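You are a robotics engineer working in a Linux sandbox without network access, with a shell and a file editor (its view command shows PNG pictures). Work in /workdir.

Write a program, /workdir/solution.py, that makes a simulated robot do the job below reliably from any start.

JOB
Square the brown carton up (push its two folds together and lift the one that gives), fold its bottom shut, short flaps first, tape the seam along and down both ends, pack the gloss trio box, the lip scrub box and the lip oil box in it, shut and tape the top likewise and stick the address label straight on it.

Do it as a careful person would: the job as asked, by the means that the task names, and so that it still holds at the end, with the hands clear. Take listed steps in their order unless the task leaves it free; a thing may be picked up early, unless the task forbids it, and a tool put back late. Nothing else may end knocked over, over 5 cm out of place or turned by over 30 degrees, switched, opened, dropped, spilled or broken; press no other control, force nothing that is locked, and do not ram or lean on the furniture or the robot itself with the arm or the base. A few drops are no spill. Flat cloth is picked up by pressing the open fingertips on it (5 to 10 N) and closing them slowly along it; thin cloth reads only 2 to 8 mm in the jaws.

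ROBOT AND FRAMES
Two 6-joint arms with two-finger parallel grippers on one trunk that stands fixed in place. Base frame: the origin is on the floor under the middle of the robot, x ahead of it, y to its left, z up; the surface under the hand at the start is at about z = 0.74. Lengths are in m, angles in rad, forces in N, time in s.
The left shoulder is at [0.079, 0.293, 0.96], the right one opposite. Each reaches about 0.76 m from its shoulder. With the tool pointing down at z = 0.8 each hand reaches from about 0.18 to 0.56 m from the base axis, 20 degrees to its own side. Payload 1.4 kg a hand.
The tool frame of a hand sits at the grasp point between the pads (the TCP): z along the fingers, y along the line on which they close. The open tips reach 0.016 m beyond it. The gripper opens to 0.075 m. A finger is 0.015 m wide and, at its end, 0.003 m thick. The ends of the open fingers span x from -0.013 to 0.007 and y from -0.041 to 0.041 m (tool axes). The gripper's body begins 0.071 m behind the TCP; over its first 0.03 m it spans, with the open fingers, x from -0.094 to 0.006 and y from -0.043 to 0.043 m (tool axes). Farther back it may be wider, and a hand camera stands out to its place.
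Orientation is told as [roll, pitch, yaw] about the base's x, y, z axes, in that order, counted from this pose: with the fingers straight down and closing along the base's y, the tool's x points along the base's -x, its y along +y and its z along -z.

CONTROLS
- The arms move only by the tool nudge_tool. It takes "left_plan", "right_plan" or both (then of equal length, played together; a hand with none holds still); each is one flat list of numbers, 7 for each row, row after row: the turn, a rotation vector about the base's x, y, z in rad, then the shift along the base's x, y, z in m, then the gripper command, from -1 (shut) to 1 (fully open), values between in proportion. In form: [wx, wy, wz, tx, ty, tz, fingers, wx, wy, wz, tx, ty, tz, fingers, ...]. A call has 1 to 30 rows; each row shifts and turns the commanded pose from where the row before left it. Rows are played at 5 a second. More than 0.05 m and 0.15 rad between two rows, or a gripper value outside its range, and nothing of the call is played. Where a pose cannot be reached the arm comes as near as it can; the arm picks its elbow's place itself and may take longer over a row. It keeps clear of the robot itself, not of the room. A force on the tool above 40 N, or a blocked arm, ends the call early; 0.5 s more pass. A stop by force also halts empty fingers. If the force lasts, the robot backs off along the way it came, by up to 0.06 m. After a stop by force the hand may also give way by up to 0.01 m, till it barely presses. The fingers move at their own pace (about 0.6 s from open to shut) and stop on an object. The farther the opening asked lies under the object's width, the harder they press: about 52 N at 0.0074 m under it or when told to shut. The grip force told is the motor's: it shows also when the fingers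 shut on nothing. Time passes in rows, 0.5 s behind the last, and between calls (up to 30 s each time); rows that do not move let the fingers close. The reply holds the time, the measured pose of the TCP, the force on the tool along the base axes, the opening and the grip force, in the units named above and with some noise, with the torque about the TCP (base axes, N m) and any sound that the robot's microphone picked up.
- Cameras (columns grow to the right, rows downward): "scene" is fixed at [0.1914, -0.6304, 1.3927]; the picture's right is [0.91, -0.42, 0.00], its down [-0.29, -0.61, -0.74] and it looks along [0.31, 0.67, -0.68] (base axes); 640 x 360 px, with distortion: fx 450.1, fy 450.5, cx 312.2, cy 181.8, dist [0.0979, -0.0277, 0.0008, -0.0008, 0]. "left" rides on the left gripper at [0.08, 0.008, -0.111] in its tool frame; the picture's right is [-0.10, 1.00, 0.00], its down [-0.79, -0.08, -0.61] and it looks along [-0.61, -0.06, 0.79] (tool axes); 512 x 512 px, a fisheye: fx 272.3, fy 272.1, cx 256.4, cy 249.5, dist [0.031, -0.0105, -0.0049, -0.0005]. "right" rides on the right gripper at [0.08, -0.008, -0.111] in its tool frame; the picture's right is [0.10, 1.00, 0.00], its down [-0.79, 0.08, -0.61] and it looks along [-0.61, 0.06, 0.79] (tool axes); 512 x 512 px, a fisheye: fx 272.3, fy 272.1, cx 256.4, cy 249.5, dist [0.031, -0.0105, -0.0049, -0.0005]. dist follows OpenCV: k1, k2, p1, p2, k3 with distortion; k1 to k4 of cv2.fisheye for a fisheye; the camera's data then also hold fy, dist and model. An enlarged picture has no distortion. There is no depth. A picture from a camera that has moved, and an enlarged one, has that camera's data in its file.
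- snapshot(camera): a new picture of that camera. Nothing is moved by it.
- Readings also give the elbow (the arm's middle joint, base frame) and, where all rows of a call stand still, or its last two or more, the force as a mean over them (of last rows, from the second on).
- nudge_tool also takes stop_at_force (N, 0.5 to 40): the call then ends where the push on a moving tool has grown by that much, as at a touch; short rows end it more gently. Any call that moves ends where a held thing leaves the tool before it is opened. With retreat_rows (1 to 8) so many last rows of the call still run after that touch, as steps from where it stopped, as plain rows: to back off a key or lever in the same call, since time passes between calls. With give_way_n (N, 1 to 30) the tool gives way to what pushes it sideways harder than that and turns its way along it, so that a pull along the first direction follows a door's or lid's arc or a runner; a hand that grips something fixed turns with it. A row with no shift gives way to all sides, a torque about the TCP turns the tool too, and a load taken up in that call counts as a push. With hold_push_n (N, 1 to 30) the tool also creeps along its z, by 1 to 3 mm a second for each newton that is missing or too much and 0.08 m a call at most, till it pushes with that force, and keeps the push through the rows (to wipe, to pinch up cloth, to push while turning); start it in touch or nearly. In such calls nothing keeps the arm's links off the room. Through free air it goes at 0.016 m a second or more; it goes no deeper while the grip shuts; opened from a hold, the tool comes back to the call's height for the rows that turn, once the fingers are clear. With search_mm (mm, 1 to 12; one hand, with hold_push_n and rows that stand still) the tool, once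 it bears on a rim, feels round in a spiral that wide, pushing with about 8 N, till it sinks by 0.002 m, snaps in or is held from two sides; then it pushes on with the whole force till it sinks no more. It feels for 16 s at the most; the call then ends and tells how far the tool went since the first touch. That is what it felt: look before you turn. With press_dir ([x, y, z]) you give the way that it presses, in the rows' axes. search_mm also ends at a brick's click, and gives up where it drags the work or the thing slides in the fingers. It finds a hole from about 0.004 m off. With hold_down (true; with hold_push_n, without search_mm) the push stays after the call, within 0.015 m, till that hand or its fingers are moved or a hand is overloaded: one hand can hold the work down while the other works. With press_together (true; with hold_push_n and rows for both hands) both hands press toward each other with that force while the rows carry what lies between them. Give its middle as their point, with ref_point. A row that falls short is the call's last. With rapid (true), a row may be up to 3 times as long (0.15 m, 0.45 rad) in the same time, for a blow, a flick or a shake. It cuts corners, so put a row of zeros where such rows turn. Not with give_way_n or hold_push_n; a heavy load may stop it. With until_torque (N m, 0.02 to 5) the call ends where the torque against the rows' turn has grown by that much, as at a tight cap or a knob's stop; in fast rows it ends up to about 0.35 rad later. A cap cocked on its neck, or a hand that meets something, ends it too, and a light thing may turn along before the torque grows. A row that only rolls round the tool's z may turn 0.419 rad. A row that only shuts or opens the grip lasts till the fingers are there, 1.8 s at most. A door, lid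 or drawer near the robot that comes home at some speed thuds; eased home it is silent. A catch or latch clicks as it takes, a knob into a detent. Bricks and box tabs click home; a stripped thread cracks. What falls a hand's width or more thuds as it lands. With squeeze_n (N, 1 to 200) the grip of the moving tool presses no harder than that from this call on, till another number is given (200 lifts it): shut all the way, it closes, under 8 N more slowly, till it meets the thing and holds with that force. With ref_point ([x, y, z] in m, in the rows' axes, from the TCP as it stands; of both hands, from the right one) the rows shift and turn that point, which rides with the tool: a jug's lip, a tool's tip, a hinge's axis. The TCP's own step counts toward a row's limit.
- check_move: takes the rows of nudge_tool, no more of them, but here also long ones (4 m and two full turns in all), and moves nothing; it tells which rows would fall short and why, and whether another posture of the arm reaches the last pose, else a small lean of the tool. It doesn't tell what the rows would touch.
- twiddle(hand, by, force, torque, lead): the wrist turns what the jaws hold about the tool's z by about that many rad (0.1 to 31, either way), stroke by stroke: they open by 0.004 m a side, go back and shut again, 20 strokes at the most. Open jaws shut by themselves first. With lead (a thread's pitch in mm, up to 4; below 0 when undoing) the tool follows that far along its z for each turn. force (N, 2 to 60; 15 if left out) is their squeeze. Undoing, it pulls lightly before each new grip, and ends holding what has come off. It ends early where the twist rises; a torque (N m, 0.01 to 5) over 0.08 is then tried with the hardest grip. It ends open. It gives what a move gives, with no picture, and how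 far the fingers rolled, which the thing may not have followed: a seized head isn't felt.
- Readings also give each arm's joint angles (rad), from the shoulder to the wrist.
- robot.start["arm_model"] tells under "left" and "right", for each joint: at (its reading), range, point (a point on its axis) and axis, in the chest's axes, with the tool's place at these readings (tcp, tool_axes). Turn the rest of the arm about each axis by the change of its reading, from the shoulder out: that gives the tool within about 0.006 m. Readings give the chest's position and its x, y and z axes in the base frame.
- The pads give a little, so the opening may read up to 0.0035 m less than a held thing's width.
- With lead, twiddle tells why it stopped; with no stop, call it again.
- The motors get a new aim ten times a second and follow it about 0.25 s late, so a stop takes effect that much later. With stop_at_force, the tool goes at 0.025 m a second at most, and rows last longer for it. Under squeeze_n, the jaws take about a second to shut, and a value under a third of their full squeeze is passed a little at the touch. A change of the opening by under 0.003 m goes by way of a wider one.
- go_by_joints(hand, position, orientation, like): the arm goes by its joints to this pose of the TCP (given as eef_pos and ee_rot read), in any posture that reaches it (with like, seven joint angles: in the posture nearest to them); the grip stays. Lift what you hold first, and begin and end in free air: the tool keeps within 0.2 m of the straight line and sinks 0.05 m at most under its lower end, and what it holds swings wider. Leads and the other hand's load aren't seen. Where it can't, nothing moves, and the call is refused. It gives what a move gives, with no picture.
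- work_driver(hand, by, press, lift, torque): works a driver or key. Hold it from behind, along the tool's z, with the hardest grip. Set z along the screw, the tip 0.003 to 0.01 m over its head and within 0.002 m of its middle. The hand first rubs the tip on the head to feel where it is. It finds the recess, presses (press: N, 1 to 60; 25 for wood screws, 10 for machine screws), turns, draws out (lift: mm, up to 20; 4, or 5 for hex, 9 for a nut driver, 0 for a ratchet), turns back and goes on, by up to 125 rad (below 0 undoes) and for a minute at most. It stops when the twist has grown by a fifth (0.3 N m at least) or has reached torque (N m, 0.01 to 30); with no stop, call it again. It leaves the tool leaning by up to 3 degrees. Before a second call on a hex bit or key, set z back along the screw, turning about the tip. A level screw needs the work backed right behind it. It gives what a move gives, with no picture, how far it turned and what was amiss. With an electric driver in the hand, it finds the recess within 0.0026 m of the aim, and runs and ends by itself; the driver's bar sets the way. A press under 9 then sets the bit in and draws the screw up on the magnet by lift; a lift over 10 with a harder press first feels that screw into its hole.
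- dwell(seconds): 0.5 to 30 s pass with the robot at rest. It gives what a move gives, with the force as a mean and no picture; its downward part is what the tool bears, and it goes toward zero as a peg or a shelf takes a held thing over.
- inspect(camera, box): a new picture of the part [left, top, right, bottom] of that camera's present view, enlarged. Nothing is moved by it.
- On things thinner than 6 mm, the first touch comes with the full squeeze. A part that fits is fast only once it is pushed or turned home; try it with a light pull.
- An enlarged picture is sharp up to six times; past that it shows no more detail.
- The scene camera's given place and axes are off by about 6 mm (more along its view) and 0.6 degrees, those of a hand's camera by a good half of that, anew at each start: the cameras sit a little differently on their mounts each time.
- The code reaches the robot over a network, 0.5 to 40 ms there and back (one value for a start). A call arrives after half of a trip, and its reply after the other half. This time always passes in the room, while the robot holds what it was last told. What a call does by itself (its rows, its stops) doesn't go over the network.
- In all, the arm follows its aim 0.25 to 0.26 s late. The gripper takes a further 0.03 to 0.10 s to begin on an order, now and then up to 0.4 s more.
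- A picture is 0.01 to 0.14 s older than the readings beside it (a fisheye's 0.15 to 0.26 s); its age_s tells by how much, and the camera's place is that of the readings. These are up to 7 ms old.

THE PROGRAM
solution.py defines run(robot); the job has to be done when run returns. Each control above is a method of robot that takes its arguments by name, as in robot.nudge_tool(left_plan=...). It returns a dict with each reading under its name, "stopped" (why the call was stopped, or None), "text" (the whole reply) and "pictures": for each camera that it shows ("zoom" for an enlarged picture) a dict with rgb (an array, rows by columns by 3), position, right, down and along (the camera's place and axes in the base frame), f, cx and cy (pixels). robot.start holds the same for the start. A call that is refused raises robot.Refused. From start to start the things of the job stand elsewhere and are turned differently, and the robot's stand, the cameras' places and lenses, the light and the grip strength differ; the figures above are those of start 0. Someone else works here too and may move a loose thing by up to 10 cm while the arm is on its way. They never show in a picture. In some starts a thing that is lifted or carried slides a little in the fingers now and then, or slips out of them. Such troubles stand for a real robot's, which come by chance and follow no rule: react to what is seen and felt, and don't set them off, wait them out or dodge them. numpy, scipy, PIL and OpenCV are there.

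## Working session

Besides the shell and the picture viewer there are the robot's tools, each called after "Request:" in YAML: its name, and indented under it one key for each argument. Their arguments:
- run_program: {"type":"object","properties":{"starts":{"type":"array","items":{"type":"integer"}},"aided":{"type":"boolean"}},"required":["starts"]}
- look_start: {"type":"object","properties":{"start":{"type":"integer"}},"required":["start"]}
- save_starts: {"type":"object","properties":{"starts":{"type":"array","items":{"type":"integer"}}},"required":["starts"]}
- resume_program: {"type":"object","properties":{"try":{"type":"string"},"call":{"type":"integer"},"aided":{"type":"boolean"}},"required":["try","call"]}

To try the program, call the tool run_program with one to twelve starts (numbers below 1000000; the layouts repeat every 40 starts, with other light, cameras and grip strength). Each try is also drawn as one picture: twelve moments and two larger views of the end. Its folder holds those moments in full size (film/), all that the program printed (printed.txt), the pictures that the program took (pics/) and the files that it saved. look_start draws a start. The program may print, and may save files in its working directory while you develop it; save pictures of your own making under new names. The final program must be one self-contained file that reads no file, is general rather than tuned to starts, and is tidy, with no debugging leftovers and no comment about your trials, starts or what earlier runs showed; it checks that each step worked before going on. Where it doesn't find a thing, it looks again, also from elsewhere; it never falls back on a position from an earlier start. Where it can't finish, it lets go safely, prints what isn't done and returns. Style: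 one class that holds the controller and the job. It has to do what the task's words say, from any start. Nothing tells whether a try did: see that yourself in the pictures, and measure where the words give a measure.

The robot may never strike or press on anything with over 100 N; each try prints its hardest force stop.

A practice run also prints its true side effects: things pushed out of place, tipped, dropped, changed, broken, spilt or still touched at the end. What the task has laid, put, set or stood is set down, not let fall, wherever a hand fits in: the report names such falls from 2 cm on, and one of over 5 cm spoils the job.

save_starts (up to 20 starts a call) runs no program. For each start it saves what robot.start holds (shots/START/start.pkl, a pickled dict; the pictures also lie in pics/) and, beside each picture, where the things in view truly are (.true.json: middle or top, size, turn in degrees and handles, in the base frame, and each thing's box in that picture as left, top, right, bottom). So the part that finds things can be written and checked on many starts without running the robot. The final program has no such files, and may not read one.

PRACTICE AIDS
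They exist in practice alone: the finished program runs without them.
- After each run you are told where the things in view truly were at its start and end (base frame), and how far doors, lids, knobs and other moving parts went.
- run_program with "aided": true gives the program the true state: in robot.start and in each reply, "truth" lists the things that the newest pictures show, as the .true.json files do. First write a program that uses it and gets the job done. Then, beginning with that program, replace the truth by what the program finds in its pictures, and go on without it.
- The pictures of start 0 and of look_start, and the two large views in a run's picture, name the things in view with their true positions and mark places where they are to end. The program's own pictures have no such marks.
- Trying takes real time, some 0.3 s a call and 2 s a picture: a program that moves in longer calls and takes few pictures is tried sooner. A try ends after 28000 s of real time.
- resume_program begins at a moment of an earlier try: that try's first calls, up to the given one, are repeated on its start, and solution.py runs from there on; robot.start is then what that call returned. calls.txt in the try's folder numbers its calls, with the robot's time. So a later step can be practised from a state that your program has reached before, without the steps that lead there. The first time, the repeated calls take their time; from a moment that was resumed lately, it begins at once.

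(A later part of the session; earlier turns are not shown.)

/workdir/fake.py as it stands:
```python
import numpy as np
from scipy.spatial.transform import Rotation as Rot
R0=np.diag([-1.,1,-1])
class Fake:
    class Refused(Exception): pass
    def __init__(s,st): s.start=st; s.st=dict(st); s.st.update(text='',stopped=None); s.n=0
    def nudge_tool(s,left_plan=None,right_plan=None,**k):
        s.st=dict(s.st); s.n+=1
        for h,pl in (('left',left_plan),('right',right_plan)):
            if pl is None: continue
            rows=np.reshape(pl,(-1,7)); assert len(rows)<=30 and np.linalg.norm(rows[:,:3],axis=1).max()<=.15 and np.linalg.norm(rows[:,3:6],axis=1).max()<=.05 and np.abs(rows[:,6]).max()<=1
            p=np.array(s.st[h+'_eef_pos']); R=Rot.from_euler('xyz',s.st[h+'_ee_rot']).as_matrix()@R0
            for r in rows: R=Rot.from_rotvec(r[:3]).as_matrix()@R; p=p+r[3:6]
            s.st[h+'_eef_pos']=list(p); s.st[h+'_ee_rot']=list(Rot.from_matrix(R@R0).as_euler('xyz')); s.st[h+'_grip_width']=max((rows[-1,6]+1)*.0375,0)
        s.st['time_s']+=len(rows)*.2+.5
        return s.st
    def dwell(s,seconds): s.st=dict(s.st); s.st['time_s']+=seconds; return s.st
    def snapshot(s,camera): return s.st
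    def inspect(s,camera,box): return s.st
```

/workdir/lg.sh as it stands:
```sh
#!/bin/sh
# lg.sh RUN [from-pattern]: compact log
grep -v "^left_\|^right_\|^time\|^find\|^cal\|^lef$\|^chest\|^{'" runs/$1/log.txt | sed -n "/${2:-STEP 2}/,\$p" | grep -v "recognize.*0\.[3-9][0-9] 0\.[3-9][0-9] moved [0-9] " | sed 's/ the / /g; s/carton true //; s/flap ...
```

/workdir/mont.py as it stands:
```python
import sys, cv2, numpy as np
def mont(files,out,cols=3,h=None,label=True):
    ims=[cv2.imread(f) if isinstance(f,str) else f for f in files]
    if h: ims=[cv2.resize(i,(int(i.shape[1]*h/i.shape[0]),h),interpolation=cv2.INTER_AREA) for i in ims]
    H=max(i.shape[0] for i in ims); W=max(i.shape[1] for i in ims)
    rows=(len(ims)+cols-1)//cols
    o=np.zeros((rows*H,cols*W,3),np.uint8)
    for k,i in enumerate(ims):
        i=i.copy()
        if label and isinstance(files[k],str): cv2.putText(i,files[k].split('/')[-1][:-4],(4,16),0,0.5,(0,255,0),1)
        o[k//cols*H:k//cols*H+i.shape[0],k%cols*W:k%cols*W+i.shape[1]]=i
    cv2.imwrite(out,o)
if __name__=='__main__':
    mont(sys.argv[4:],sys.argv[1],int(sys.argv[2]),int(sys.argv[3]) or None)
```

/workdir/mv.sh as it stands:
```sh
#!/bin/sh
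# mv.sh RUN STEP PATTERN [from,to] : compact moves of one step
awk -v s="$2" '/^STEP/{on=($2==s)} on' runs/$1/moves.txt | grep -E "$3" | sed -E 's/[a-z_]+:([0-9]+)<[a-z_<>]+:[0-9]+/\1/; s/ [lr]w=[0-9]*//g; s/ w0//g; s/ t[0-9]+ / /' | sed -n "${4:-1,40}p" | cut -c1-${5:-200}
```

```bash
cd /workdir; awk '/^STEP/{on=($2==6)} on' runs/056_start181/moves.txt | grep -A200 "roller aim 0,12,72\|roller aim -*[0-9]*,12,63" | grep -v "^STEP" | sed -E 's/[a-z_]+:([0-9]+)<[a-z_<>]+:[0-9]+/\1/; s/ [lr]w=[0-9]*//g; s/ w[0-9]+//g; s/ t[0-9]+ / /; s/ q[-0-9,]+//g; s/ [a-z]{2,3}=-?[0-9]+//g; s/true gun c.*carton/C/' | tail -52 | cut -c1-190
```

```text
     roller aim 32,12,63 at 34,9 side 1 | C -4,-3,1 0,0,0
329 1849 r:329,-21,1104 lag2,-1,2 F3,1,5 off39/7 l:498,-49,936 lag4,-5,4 F-4,2,12 off78/11 heard: rip
     roller aim 54,12,54 at 57,9 side 2 | C -4,-3,1 0,0,0
330 1849 r:295,-3,1093 lag1,2,3 F0,-2,5 off37/6 l:498,-49,936 lag4,-5,4 F-4,3,12 off78/11 heard: rip
     roller aim 74,12,47 at 74,9 side 4 | C -4,-3,1 0,0,0
331 1849 r:270,16,1082 lag-2,2,4 F2,-1,6 off32/5 l:498,-49,936 lag4,-5,4 F-5,3,13 off79/11 heard: rip
     roller aim 94,12,42 at 91,9 side 3 | C -4,-3,1 0,0,0
332 1849 r:260,20,1078 lag1,1,1 F1,-1,3 off18/2 l:498,-49,936 lag4,-5,4 F-4,4,12 off79/11 heard: rip
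     roller aim 97,9,40 at 97,9 side 3 | C -4,-3,1 0,0,0
333 1849 r:258,23,1078 lag-2,2,1 F1,-4,0 off12/4 l:498,-49,936 lag4,-5,4 F-5,3,12 off79/11
     roller aim 103,9,40 at 100,9 side 2 | C -4,-3,1 0,0,0
334 1849 r:250,28,1078 lag1,-1,1 F2,-5,-1 off10/4 l:498,-49,936 lag4,-5,4 F-5,3,12 off79/11
     roller aim 109,9,40 at 109,9 side -1 | C -4,-3,1 0,0,0
335 1849 r:240,33,1057 lag6,-3,23 F0,-1,-4 off17/4 l:498,-49,936 lag4,-4,4 F-5,3,13 off79/11
     roller aim 115,9,40 at 130,-19 side 9 | C -4,-3,1 0,0,0
336 1849 r:238,28,1039 lag-6,11,13 F-3,0,-1 off26/9 l:497,-51,935 lag6,-3,5 F-1,0,12 off94/16 heard: rip
     roller aim 130,-19,40 at 117,-27 side 17 | C 1,-5,1 0,0,3
337 1849 r:250,23,1037 lag-7,9,5 F-5,4,-3 off32/8 l:496,-51,935 lag6,-3,5 F-1,1,12 off94/16
     roller aim 117,-27,40 at 99,-24 side 13 | C 20,-7,1 0,0,7
338 1849 r:267,13,1028 lag-8,10,3 F-5,5,-2 off33/8 l:495,-51,935 lag7,-2,5 F-2,0,13 off94/16
     roller aim 99,-39,40 at 79,-34 side 13 | C 41,-6,1 0,0,10
339 1849 r:284,2,1016 lag-8,11,3 F-7,2,0 off32/8 l:495,-51,935 lag7,-2,5 F0,1,13 off94/16
     roller aim 79,-51,40 at 61,-47 side 15 | C 61,-5,1 0,0,12
340 1849 r:316,-16,1029 lag-6,8,6 F-5,2,-7 off54/9 l:495,-52,935 lag7,-1,5 F-2,2,12 off90/15 heard: snap
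     roller aim 61,-51,48 at 46,-52 side 8 | C 79,0,1 0,0,14
341 1892 r:304,-6,1036 lag1,0,0 F1,1,-8 off52/9
342 1893 l:500,-54,976 lag2,1,4 F-7,4,-3 off9/1
343 986 l:320,276,1011 lag0,1,-1 F5,-1,2 off12/2
344 1896 r:311,-10,1150 lag0,1,-4 F-3,-2,-8 off40/7
346 1361 r:397,-569,831 lag-2,1,-4 F1,0,-1 off6/4
347 1349 r:394,-569,786 lag1,1,0 F1,0,-2 off7/3
348 1354 r:397,-567,764 lag-3,-2,-4 F-1,0,7 off24/3
349 1357 r:397,-568,764 lag-2,-1,-4 F1,-2,6 off26/4
350 1358 r:390,-567,756 lag5,-1,4 F0,1,3 off17/2
351 1363 r:392,-568,827 lag4,-1,3 F-1,0,-3 off16/2
352 1252 l:401,36,1050 lag1,0,1 F-6,2,-3 off11/1
355 1252 r:424,-228,993 lag1,1,0 F5,-2,0 off12/1
358 1252 l:431,-28,1029 lag1,1,3 F7,-2,2 off9/2
361 1252 r:452,-257,1024 lag0,1,-1 F0,0,-2 off12/4
364 1275 l:381,-75,996 lag1,0,2 F3,-5,2 off9/2
367 1275 r:574,-239,953 lag5,-1,2 F-8,2,-2 off10/2
```

```bash
cd /workdir; grep "^stopped\|^SHORT\|TROUBLE" runs/056_start171/log.txt | cut -c1-220 | head -30; echo; grep -h "^stopped\|^SHORT\|TROUBLE" runs/056_start1[68]*/log.txt runs/056_start170/log.txt runs/056_start174/log.txt | cut -c1-200 | head -40
```

```text
TROUBLE a short flap does not go down ['fold_short_flaps:1760']
stopped 330 fold_short_flaps:1762<logged:2222<work:2057 stopped in row 3 (right hand): the force on the tool passed its limit 
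TROUBLE a move was stopped (stopped in row 3 (right hand): the force on the tool passed its limit at 41 N (the readings are from after the stop); the commanded pose is now the measured one) ['fold_short_flaps:1762', 'sin
stopped 467 roll_on:2202<lay_tape:1866<tape:1914 stopped in row 5 (right hand): the arm was blocked; the commanded pose
stopped 468 roll_on:2202<lay_tape:1866<tape:1914 stopped in row 3 (right hand): the arm was blocked; the commanded pose
stopped 469 roll_on:2202<lay_tape:1867<tape:1914 stopped in row 5 (right hand): the arm was blocked; the commanded pose
stopped 470 roll_on:2202<lay_tape:1867<tape:1914 stopped in row 3 (right hand): the arm was blocked; the commanded pose
SHORT 489 roll_on:2202<lay_tape:1878<tape:1914 right row 1 (row 1: the arm would meet the other arm; short by 0.024 m and 0.087 rad)
SHORT 490 roll_on:2202<lay_tape:1878<tape:1914 right row 1 (row 1: the arm would meet the other arm; short by 0.025 m and 0.087 rad)
SHORT 491 roll_on:2202<lay_tape:1878<tape:1914 right row 1 (row 1: the arm would meet the other arm; short by 0.029 m and 0.105 rad)
SHORT 492 roll_on:2202<lay_tape:1878<tape:1914 right row 1 (row 1: the arm would meet the other arm; short by 0.031 m and 0.105 rad)
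SHORT 493 roll_on:2202<lay_tape:1878<tape:1914 right row 1 (row 1: the arm would meet the other arm; short by 0.032 m and 0.105 rad)
SHORT 494 roll_on:2202<lay_tape:1878<tape:1914 right row 1 (row 1: the arm would meet the other arm; short by 0.032 m and 0.105 rad)
SHORT 495 roll_on:2202<lay_tape:1880<tape:1914 right row 1 (row 1: the arm would meet the other arm; short by 0.024 m and 0.122 rad)
SHORT 496 roll_on:2202<lay_tape:1880<tape:1914 right row 1 (row 1: the arm would meet the other arm; short by 0.026 m and 0.105 rad)
SHORT 497 roll_on:2202<lay_tape:1880<tape:1914 right row 1 (row 1: the arm would meet the other arm; short by 0.024 m and 0.122 rad)
SHORT 498 roll_on:2202<lay_tape:1880<tape:1914 right row 1 (row 1: the arm would meet the other arm; short by 0.021 m and 0.122 rad)
SHORT 499 roll_on:2202<lay_tape:1880<tape:1914 right row 1 (row 1: the arm would meet the other arm; short by 0.021 m and 0.122 rad)
SHORT 500 roll_on:2202<lay_tape:1880<tape:1914 right row 1 (row 1: the arm would meet the other arm; short by 0.02 m and 0.122 rad)
SHORT 501 roll_on:2202<lay_tape:1880<tape:1914 right row 1 (row 1: the arm would meet the other arm; short by 0.022 m and 0.122 rad)
SHORT 502 roll_on:2202<lay_tape:1880<tape:1914 right row 1 (row 1: the arm would meet the other arm; short by 0.032 m and 0.14 rad)
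SHORT 503 roll_on:2202<lay_tape:1880<tape:1914 right row 1 (row 1: the arm would meet the other arm; short by 0.025 m and 0.122 rad)
SHORT 504 roll_on:2202<lay_tape:1880<tape:1914 right row 1 (row 1: the arm would meet the other arm; short by 0.029 m and 0.122 rad)
SHORT 505 roll_on:2202<lay_tape:1880<tape:1914 right row 1 (row 1: the arm would meet the other arm; short by 0.029 m and 0.122 rad)
SHORT 506 roll_on:2202<lay_tape:1880<tape:1914 right row 1 (row 1: the arm would meet the other arm; short by 0.03 m and 0.122 rad)
SHORT 507 roll_on:2202<lay_tape:1880<tape:1914 right row 1 (row 1: the arm would meet the other arm; short by 0.031 m and 0.122 rad)
SHORT 508 roll_on:2202<lay_tape:1880<tape:1914 right row 1 (row 1: the arm would meet the other arm; short by 0.032 m and 0.122 rad)
SHORT 509 roll_on:2202<lay_tape:1880<tape:1914 right row 1 (row 1: the arm would meet the other arm; short by 0.034 m and 0.122 rad)
SHORT 510 roll_on:2202<lay_tape:1880<tape:1914 right row 1 (row 1: the arm would meet the other arm; short by 0.034 m and 0.105 rad)
SHORT 511 roll_on:2202<lay_tape:1880<tape:1914 right row 1 (row 1: the arm would meet the other arm; short by 0.037 m and 0.122 rad)

SHORT 544 pack:1953<logged:2222<work:2057 left row 1 (row 1: the arm can't take that pose from this posture; short by 0.0 m and 0.052 rad)
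SHORT 732 put:1362<shift_gun:1784<put_gun_back:1803 right row 1 (row 1: the arm can't take that pose from this posture; short by 0.0 m and 0.07 rad)
stopped 139 <genexpr>:1515<square:1515<logged:2222 stopped in row 2 (left hand): the arm was blocked (hand on something o
TROUBLE the carton does not stay square ['square:1533']
SHORT 130 lay_flat:1458<square:1480<logged:2222 right row 7 (row 7: the arm would meet the other arm; short by 0.004 m and 0.017 rad)
SHORT 131 lay_flat:1458<square:1480<logged:2222 right row 1 (row 1: the arm would meet the other arm; short by 0.004 m and 0.017 rad)
stopped 316 logged:2222<work:2057<run:2233 stopped in row 29 (right hand): the arm was blocked; the commanded pos
SHORT 690 put:1362<tape:1915<logged:2222 right row 1 (row 1: the arm can't take that pose from this posture; short by 0.0 m and 0.052 rad)
SHORT 719 put:1362<shift_gun:1784<put_gun_back:1803 right row 1 (row 1: the arm can't take that pose from this posture; short by 0.0 m and 0.052 rad)
TROUBLE the left camera cannot be brought near enough ['survey:1427', 'gauge:1067', 'view_ways:999']
TROUBLE the left arm finds no free way ['survey:1423', 'overview:1149', 'glance:989', 'go:926', 'route:915']
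TROUBLE the left arm finds no free way ['survey:1423', 'overview:1149', 'glance:989', 'go:926', 'route:915']
TROUBLE neither fold gives ['square:1518']
stopped 496 fetch:1414<pack:1928<logged:2222 stopped in row 10 (left hand): the held thing left the tool; the comma
TROUBLE a move was stopped (stopped in row 10 (left hand): the held thing left the tool; the commanded pose is now the measured one) ['<lambda>:2019', 'pack:1928', 'fetch:1414', 'pick:1329', 'move:816
stopped 755 logged:2222<work:2057<run:2233 stopped in row 2 (left hand): the force on the tool passed its limit a
TROUBLE a move was stopped (stopped in row 2 (left hand): the force on the tool passed its limit at 40 N (the readings are from after the stop); the commanded pose is now the measured one) ['label:198
```

```bash
cd /workdir; ./mv.sh 056_start170 15 . 1,14 230; grep -A3 "^STOP" runs/056_start170/log.txt | cut -c1-400; ./lg.sh 056_start170 "STEP 15" 200 | head -12
```

```text
STEP 15 stick the label on call 746 real 2308
747 986 r:294,-409,1011 lag2,-1,-1 F4,-1,2 off8/2 w75 q-25,-9,104,70,90,0 rtf=90 btf=90 ftf=90 rbf=90 bw=92 bbf=90 ltf=91 fbf=90 lbf=90
748 1178 l:574,268,900 lag3,2,2 F-8,-3,0 off9/3 w75 q9,46,69,53,116,-103 bw=92 btf=90 bbf=90 rtf=90 ltf=91 rbf=90 ftf=90
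752 1978 l:492,245,821 lag4,0,3 F1,-1,4 off10/1 w38 q-12,28,143,-47,92,92 bw=92 btf=90 bbf=90 rtf=90 rbf=90 ltf=91 lbf=90 ftf=90
753 1979 l:510,242,825 lag1,0,0 F-4,1,2 off11/1 w38 q-12,30,139,-46,92,92 bw=92 btf=90 bbf=90 rtf=90 rbf=90 ltf=91 lbf=90 ftf=90
754 1981 l:539,233,822 lag1,0,2 F-5,2,3 off10/1 w38 q-12,34,132,-42,92,91 bw=92 btf=90 bbf=90 rtf=90 rbf=90 ltf=91 lbf=90
756 2031 l:541,233,829 lag0,0,0 F-1,0,0 off0/0 w12 q-12,34,131,-43,92,92 bw=92 btf=90 bbf=90 rtf=90 rbf=90 ltf=91 lbf=90
757 2033 l:516,240,880 lag1,-1,5 F4,-1,-4 off7/1 w12 q-12,19,137,-33,92,92 bw=92 btf=90 rtf=90 bbf=90 rbf=90 ltf=91 ftf=90 lbf=90
758 2031 r:292,-409,1010 lag0,1,0 F-3,2,-2 off1/0 w75 q-25,-9,104,70,90,0 bw=92 btf=90 rtf=90 bbf=90 rbf=90 ltf=91 ftf=90 lbf=90
759 986 l:317,278,1008 lag2,-1,2 F0,-2,-2 off11/2 w75 q-5,-5,102,69,90,0 rtf=90 btf=90 bw=92 ftf=90 rbf=90 bbf=90 ltf=91 fbf=90
760 986 r:299,-413,1009 lag-3,4,1 F-4,1,-4 off5/1 w75 q-25,-8,104,69,91,0 rtf=90 btf=90 bw=92 ftf=90 rbf=90 bbf=90 ltf=91
761 1252 l:385,56,980 lag1,-1,5 F-5,2,-2 off11/1 w75 q-22,22,86,57,116,-53 rtf=90 btf=90 ftf=90 bw=92 ltf=91 rbf=90 bbf=90 fbf=90 lbf=90
764 1252 r:361,-132,979 lag-3,6,-1 F-4,-2,-1 off14/2 w75 q22,4,102,53,75,11 ftf=90 rtf=90 btf=90 ltf=91 bw=92 fbf=90 rbf=90 bbf=90 lbf=90
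767 986 r:300,-411,1011 lag-5,1,-1 F4,0,2 off16/2 w75 q-25,-8,103,69,90,0 rtf=90 btf=90 ftf=90 bw=92 ltf=91 rbf=90 bbf=90 fbf=90 lbf=90
STOP pick:1329<fetch:1414 1110.9 stopped in row 10 (left hand): the held thing left the tool; the commanded pose is now the measured one
{'left': ['1,23,126,32,90,-83', '1,17,123,40,90,-83', '1,15,121,44,90,-83']} {'left': '1,15,121,44,90,-84', 'right': '-25,-9,105,69,90,0'}
TROUBLE a move was stopped (stopped in row 10 (left hand): the held thing left the tool; the commanded pose is now the measured one) ['<lambda>:2019', 'pack:1928', 'fetch:1414', 'pick:1329', 'move:816', 'play:2196', 'play:785']
  #80 carton true 388,1,793 u1,-100,0 skew -2 flaps 0,0,-14,-13/90,90,90,90 | guess off 5,1,3 0,0,0 | fit 0.59/6 err 4,2,3 0,0,0 -0 0,2,2,0 work:2057
--
STOP label:1982<logged:2222 1659.5 stopped in row 2 (left hand): the force on the tool passed its limit at 40 N (the readings are from after the stop); the commanded pose is now the measured one
{'left': ['-12,34,131,-42,92,91', '-12,34,131,-42,92,91']} {'left': '-12,34,131,-42,92,92', 'right': '-25,-9,104,70,90,0'}
TROUBLE a move was stopped (stopped in row 2 (left hand): the force on the tool passed its limit at 40 N (the readings are from after the stop); the commanded pose is now the measured one) ['label:1982', 'jaws:819', 'play:2196', 'play:785']
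  #109 carton true 417,-43,792 u86,-51,0 skew -2 flaps 91,90,90,90/90,90,90,90 | guess off 1,-2,4 0,0,-1 | fit 0.50/7 err 3,1,4 0,0,0 1 4,-6,14,17 work:2057
S15 746 t1638
stopped 755 logged:2222<work:2057<run:2233 stopped in row 2 (left hand): force on tool passed its limit a
STOP label:1982<logged:2222 1659.5 stopped in row 2 (left hand): force on tool passed its limit at 40 N (the readings are from after stop); commanded pose is now measured one
TROUBLE a move was stopped (stopped in row 2 (left hand): force on tool passed its limit at 40 N (the readings are from after stop); commanded pose is now measured one) ['label:1982', 'jaws:819', 'pla
  #109 417,-43,792 u86,-51,0 skew -2 91,90,90,90/90,90,90,90 | guess off 1,-2,4 0,0,-1 | fit 0.50/7 err 3,1,4 0,0,0 1 4,-6,14,17 work:2057
     (truth used)
  #112 416,-43,792 u86,-51,0 skew -2 91,90,90,90/90,90,90,90 | guess off 1,0,0 0,0,0 | fit 0.52/1 err 3,2,1 0,0,0 -0 0,-2,-1,1 label:2007
END call 803 t1792
```

```bash
cd /workdir; for s in 162 164 167 168 170 174 181 183 184; do awk '/^STEP 15/{p=1} p' runs/056_start$s/log.txt | grep recognize | cut -c1-120;  ./mv.sh 056_start$s 15 "^[0-9]+ 198[12] " 1,4 100 | cut -d' ' -f2-8; done; grep -n "^756\|^755\|^754" runs/056_start170/calls.txt | cut -c1-200
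```

```text
  #107 recognize label feeder 0.38 0.53 moved 1 err 5,3 -0.0 at 565,227 -78 locate:1178
  #110 recognize label feeder 0.38 0.61 moved 1 err 5,2 -0.1 at 705,271 -69 locate:1178
  #97 recognize label feeder 0.41 0.57 moved 4 err 4,4 -0.6 at 619,175 -86 locate:1178
  #106 recognize label feeder 0.43 0.54 moved 5 err 2,6 0.3 at 571,138 -80 locate:1178
  #107 recognize label feeder 0.42 0.51 moved 6 err 5,1 0.1 at 619,213 -105 locate:1178
  #110 recognize label feeder 0.40 0.56 moved 1 err 5,1 0.0 at 620,213 -105 locate:1178
  #100 recognize label feeder 0.42 0.62 moved 5 err 0,2 0.7 at 651,110 -94 locate:1178
  #105 recognize label feeder 0.43 0.54 moved 3 err 4,-1 0.1 at 676,100 -90 locate:1178
  #105 recognize label feeder 0.36 0.52 moved 2 err 6,1 -0.4 at 597,109 -91 locate:1178
  #101 recognize label feeder 0.43 0.50 moved 2 err 7,2 -0.2 at 627,188 -68 locate:1178
754:754 1658.6 s nudge_tool
755:755 1659.5 s nudge_tool
756:756 1661.3 s nudge_tool
```

```bash
cd /workdir; for s in 162 164 167 168 170 174 181 183 184; do echo $s; ./mv.sh 056_start$s 15 " l:.* w(38|37|[0-9]|1[0-9]) " 3,5 100 | cut -d' ' -f2-8 | tr '\n' '|'; echo; done; ls runs/056_start170/pics | tail -50 | head -30 | tr '\n' ' '
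```

```text
162
1981 l:484,210,824 lag1,0,0 F-4,2,2 off10/2 w38 q-29,32,133,-33,57,64|1982 l:492,207,832 lag-7,3,-9 F-4,0,5 off20/3 q-29,32,132,-34,56,65 bw=92|1983 l:484,212,971 lag1,-2,4 F0,1,-3 off16/3 q-29,8,122,3,57,64 btf=90|
164
1981 l:628,240,825 lag0,2,0 F-7,1,2 off17/2 w38 q-18,52,90,-12,58,66|1982 l:631,241,830 lag-3,1,-6 F-7,1,4 off22/3 q-18,52,90,-12,57,66 bw=92|1983 l:627,242,970 lag1,0,5 F0,0,-4 off26/3 q-18,38,79,14,58,67 bw=92|
167
1981 l:535,169,824 lag2,0,1 F-4,1,3 off12/2 w38 q-28,38,121,-30,64,71|1982 l:540,168,832 lag-4,2,-8 F-6,2,5 off21/4 q-28,38,121,-31,63,72 bw=92|1983 l:537,169,969 lag-1,1,5 F1,1,-4 off21/2 q-28,18,110,1,64,71 btf=90|
168
1981 l:487,122,822 lag2,0,1 F-4,2,3 off9/1 w38 q-41,40,122,-33,46,60|1982 l:488,122,824 lag0,0,-1 F-7,2,3 off10/1 q-41,40,122,-33,45,61 bw=91|1983 l:489,124,970 lag-1,-1,3 F2,1,-3 off17/2 q-41,17,114,-2,46,61 btf=90|
170
1981 l:539,233,822 lag1,0,2 F-5,2,3 off10/1 w38 q-12,34,132,-42,92,91|2031 l:541,233,829 lag0,0,0 F-1,0,0 off0/0 w12 q-12,34,131,-43,92,92|2033 l:516,240,880 lag1,-1,5 F4,-1,-4 off7/1 w12 q-12,19,137,-33,92,92|
174
1981 l:569,116,825 lag0,0,-1 F-5,3,2 off16/2 w38 q-32,43,111,-27,68,74|1982 l:573,113,832 lag-4,2,-8 F-5,2,4 off22/3 q-32,43,110,-28,68,75 bw=92|1983 l:570,116,972 lag-1,-1,2 F1,1,-2 off20/2 q-31,25,101,1,68,74 btf=90|
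181
1981 l:593,100,825 lag1,0,-1 F-5,3,3 off16/2 w38 q-32,50,97,-19,64,71|1982 l:599,97,834 lag-5,2,-10 F-6,3,4 off26/4 q-32,50,96,-20,63,72 bw=92|1983 l:594,98,969 lag0,2,5 F1,1,-4 off25/3 q-32,34,86,8,65,71 btf=90|
183
1981 l:513,110,824 lag1,0,0 F-5,3,2 off13/2 w38 q-37,38,119,-28,60,68|1982 l:517,109,830 lag-3,0,-6 F-8,2,5 off18/3 q-37,38,118,-28,59,69 bw=92|1983 l:515,109,972 lag-1,1,2 F1,0,-4 off18/3 q-37,19,107,4,61,68 btf=90|
184
1981 l:549,158,824 lag2,0,0 F-4,2,1 off12/1 w38 q-32,47,99,-8,47,53|1982 l:553,159,831 lag-2,-1,-7 F-7,2,3 off17/2 q-32,47,99,-9,46,54 bw=92|1983 l:552,157,972 lag-2,0,3 F0,1,-3 off21/3 q-31,31,87,19,48,53 bw=92|
613_left.json 613_left.png 616_left.json 616_left.png 619_right.json 619_right.png 658_left.json 658_left.png 661_right.json 661_right.png 673_left.json 673_left.png 676_right.json 676_right.png 704_left.json 704_left.png 708_right.json 708_right.png 712_right.json 712_right.png 715_right.json 715_right.png 723_right.json 723_right.png 776_left.json 776_left.png 779_right.json 779_right.png 782_left.json 782_left.png 
```

```bash
cd /workdir; for s in 162 164 167 168 170 171 174 176 181 183 184; do grep -B1 "truth used" runs/056_start$s/log.txt | grep -v "truth used\|^--" | sed "s/^/$s/; s/carton true //" | cut -c1-200; done; cat nv.py | head -30; cat fq.py | head -40
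```

```text
162  #60 470,-81,870 u95,-32,0 skew 2 flaps 96,97,90,90/0,0,1,1 | guess off -44,39,0 0,0,-14 | fit 0.48/3 err 6,-3,0 0,0,0 -1 -101,5,-40,12 tape:1916
170  #109 417,-43,792 u86,-51,0 skew -2 flaps 91,90,90,90/90,90,90,90 | guess off 1,-2,4 0,0,-1 | fit 0.50/7 err 3,1,4 0,0,0 1 4,-6,14,17 work:2057
174  #66 369,52,793 u89,-46,0 skew -2 flaps 0,0,-16,-18/92,93,90,90 | guess off 21,-52,1 0,0,-63 | fit 0.42/77 err -107,-166,1 0,0,-87 5 101,18,113,115 place_carton:1630
174  #68 389,2,793 u1,-100,0 skew -2 flaps 0,0,-16,-18/92,93,90,90 | guess off 1,-2,0 0,0,-1 | fit 0.62/2 err 4,0,0 0,0,0 -0 -2,1,-1,21 place_carton:1630
174  #73 386,1,793 u1,-100,0 skew -2 flaps -1,0,-16,-18/90,90,90,90 | guess off 3,1,0 0,0,0 | fit 0.58/2 err 2,-1,0 0,0,0 -0 -2,-1,-1,22 pack:1960
174  #78 380,1,793 u1,-100,0 skew -2 flaps -1,0,-16,-18/90,90,90,90 | guess off 5,0,0 0,0,0 | fit 0.61/2 err 3,0,0 0,0,0 -0 -3,0,0,22 pack:1960
176  #47 367,90,823 u24,-97,0 skew 3 flaps 0,1,1,0/1,0,1,0 | guess off 29,-42,0 0,0,15 | fit 0.46/4 err 3,-14,0 0,0,0 8 0,-2,-2,-3 square:1531
"""dev helpers on the new sources"""
import sys,os,glob,pickle,json,re
SRC=''.join(open('/workdir/src/'+f).read() for f in sorted(os.listdir('/workdir/src')) if f[0] in 'abcdez' and f.endswith('.py'))
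exec(compile(SRC,'ALL','exec'))
from mont import mont
from fake import Fake
START=pickle.load(open('/workdir/shots/0/start.pkl','rb'))
def load(f,cls=None):
    """-> packer in the state of that picture, the view, the saved dict"""
    f=f[:-4] if f.endswith(('.png','.pkl')) else f
    d=unplain(pickle.load(open(f+'.pkl','rb'))); d['rgb']=cv2.imread(f+'.png')[:,:,::-1].copy(); im=np.log(d['rgb'].astype(np.float32)+8)
    im[np.unpackbits(d['blind']).reshape(512,512)>0]=np.nan; s=(cls or Dev)(Fake(START)); s.__dict__.update(d['state']); d['name']=f
    return s,d['view']._replace(image=im),d
def pic(run,n): return glob.glob(f'/workdir/runs/{run}/{n:03d}_?.png')[0]
def dots(im,cam,P,col=(0,255,0),k=1,r=.8):
    for q in project(cam,P): cv2.circle(im,tuple(np.round(((q+.5)*k-.5)*16).astype(int)),int(r*16),col,-1,cv2.LINE_AA,4)
import sys,re,glob,numpy as np
run=sys.argv[1]; kind=sys.argv[2]; hand=sys.argv[3]
for d in sorted(glob.glob(f'runs/{run}_start*')):
    out=[];last=None;step=0
    for l in open(d+'/moves.txt'):
        if l.startswith('STEP'): step=int(l.split()[1]); last=None; continue
        if not (f'fold_{kind}_flaps' in l and 'fold_pair' in l): continue
        hs=re.findall(r'([lr]):(\S+) lag(\S+) F(\S+)',l); ang=dict(re.findall(r'(\w+)=(-?\d+)',l)); e='b' if step<8 else 't'
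        if len(hs)<2: continue
        key=(step,hs[0][0]); v=lambda s: np.array(list(map(float,s.split(','))))
        if key!=last and key[1]==hand: out.append(f"\n {d[-3:]} S{step}:"); k=0
        last=key
        if key[1]!=hand: continue
        k+=1
        if k>6: continue
        i=np.array([-.53,-.85,0]) if kind=='long' else np.array([0,-1.,0]); i=i if hand=='l' else -i
        a=ang.get(({'l':'b','r':'f'} if kind=='long' else {'l':'l','r':'r'})[hand]+e+'f','0') if kind=='long' else ang.get('l'+e+'f','0')+'/'+ang.get('r'+e+'f','0')
        out.append(f" {a}({v(hs[0][2])@i:.0f},{v(hs[0][2])[2]:.0f}|{v(hs[1][2])@i:.0f})")
    print(''.join(out),end='')
print()
```

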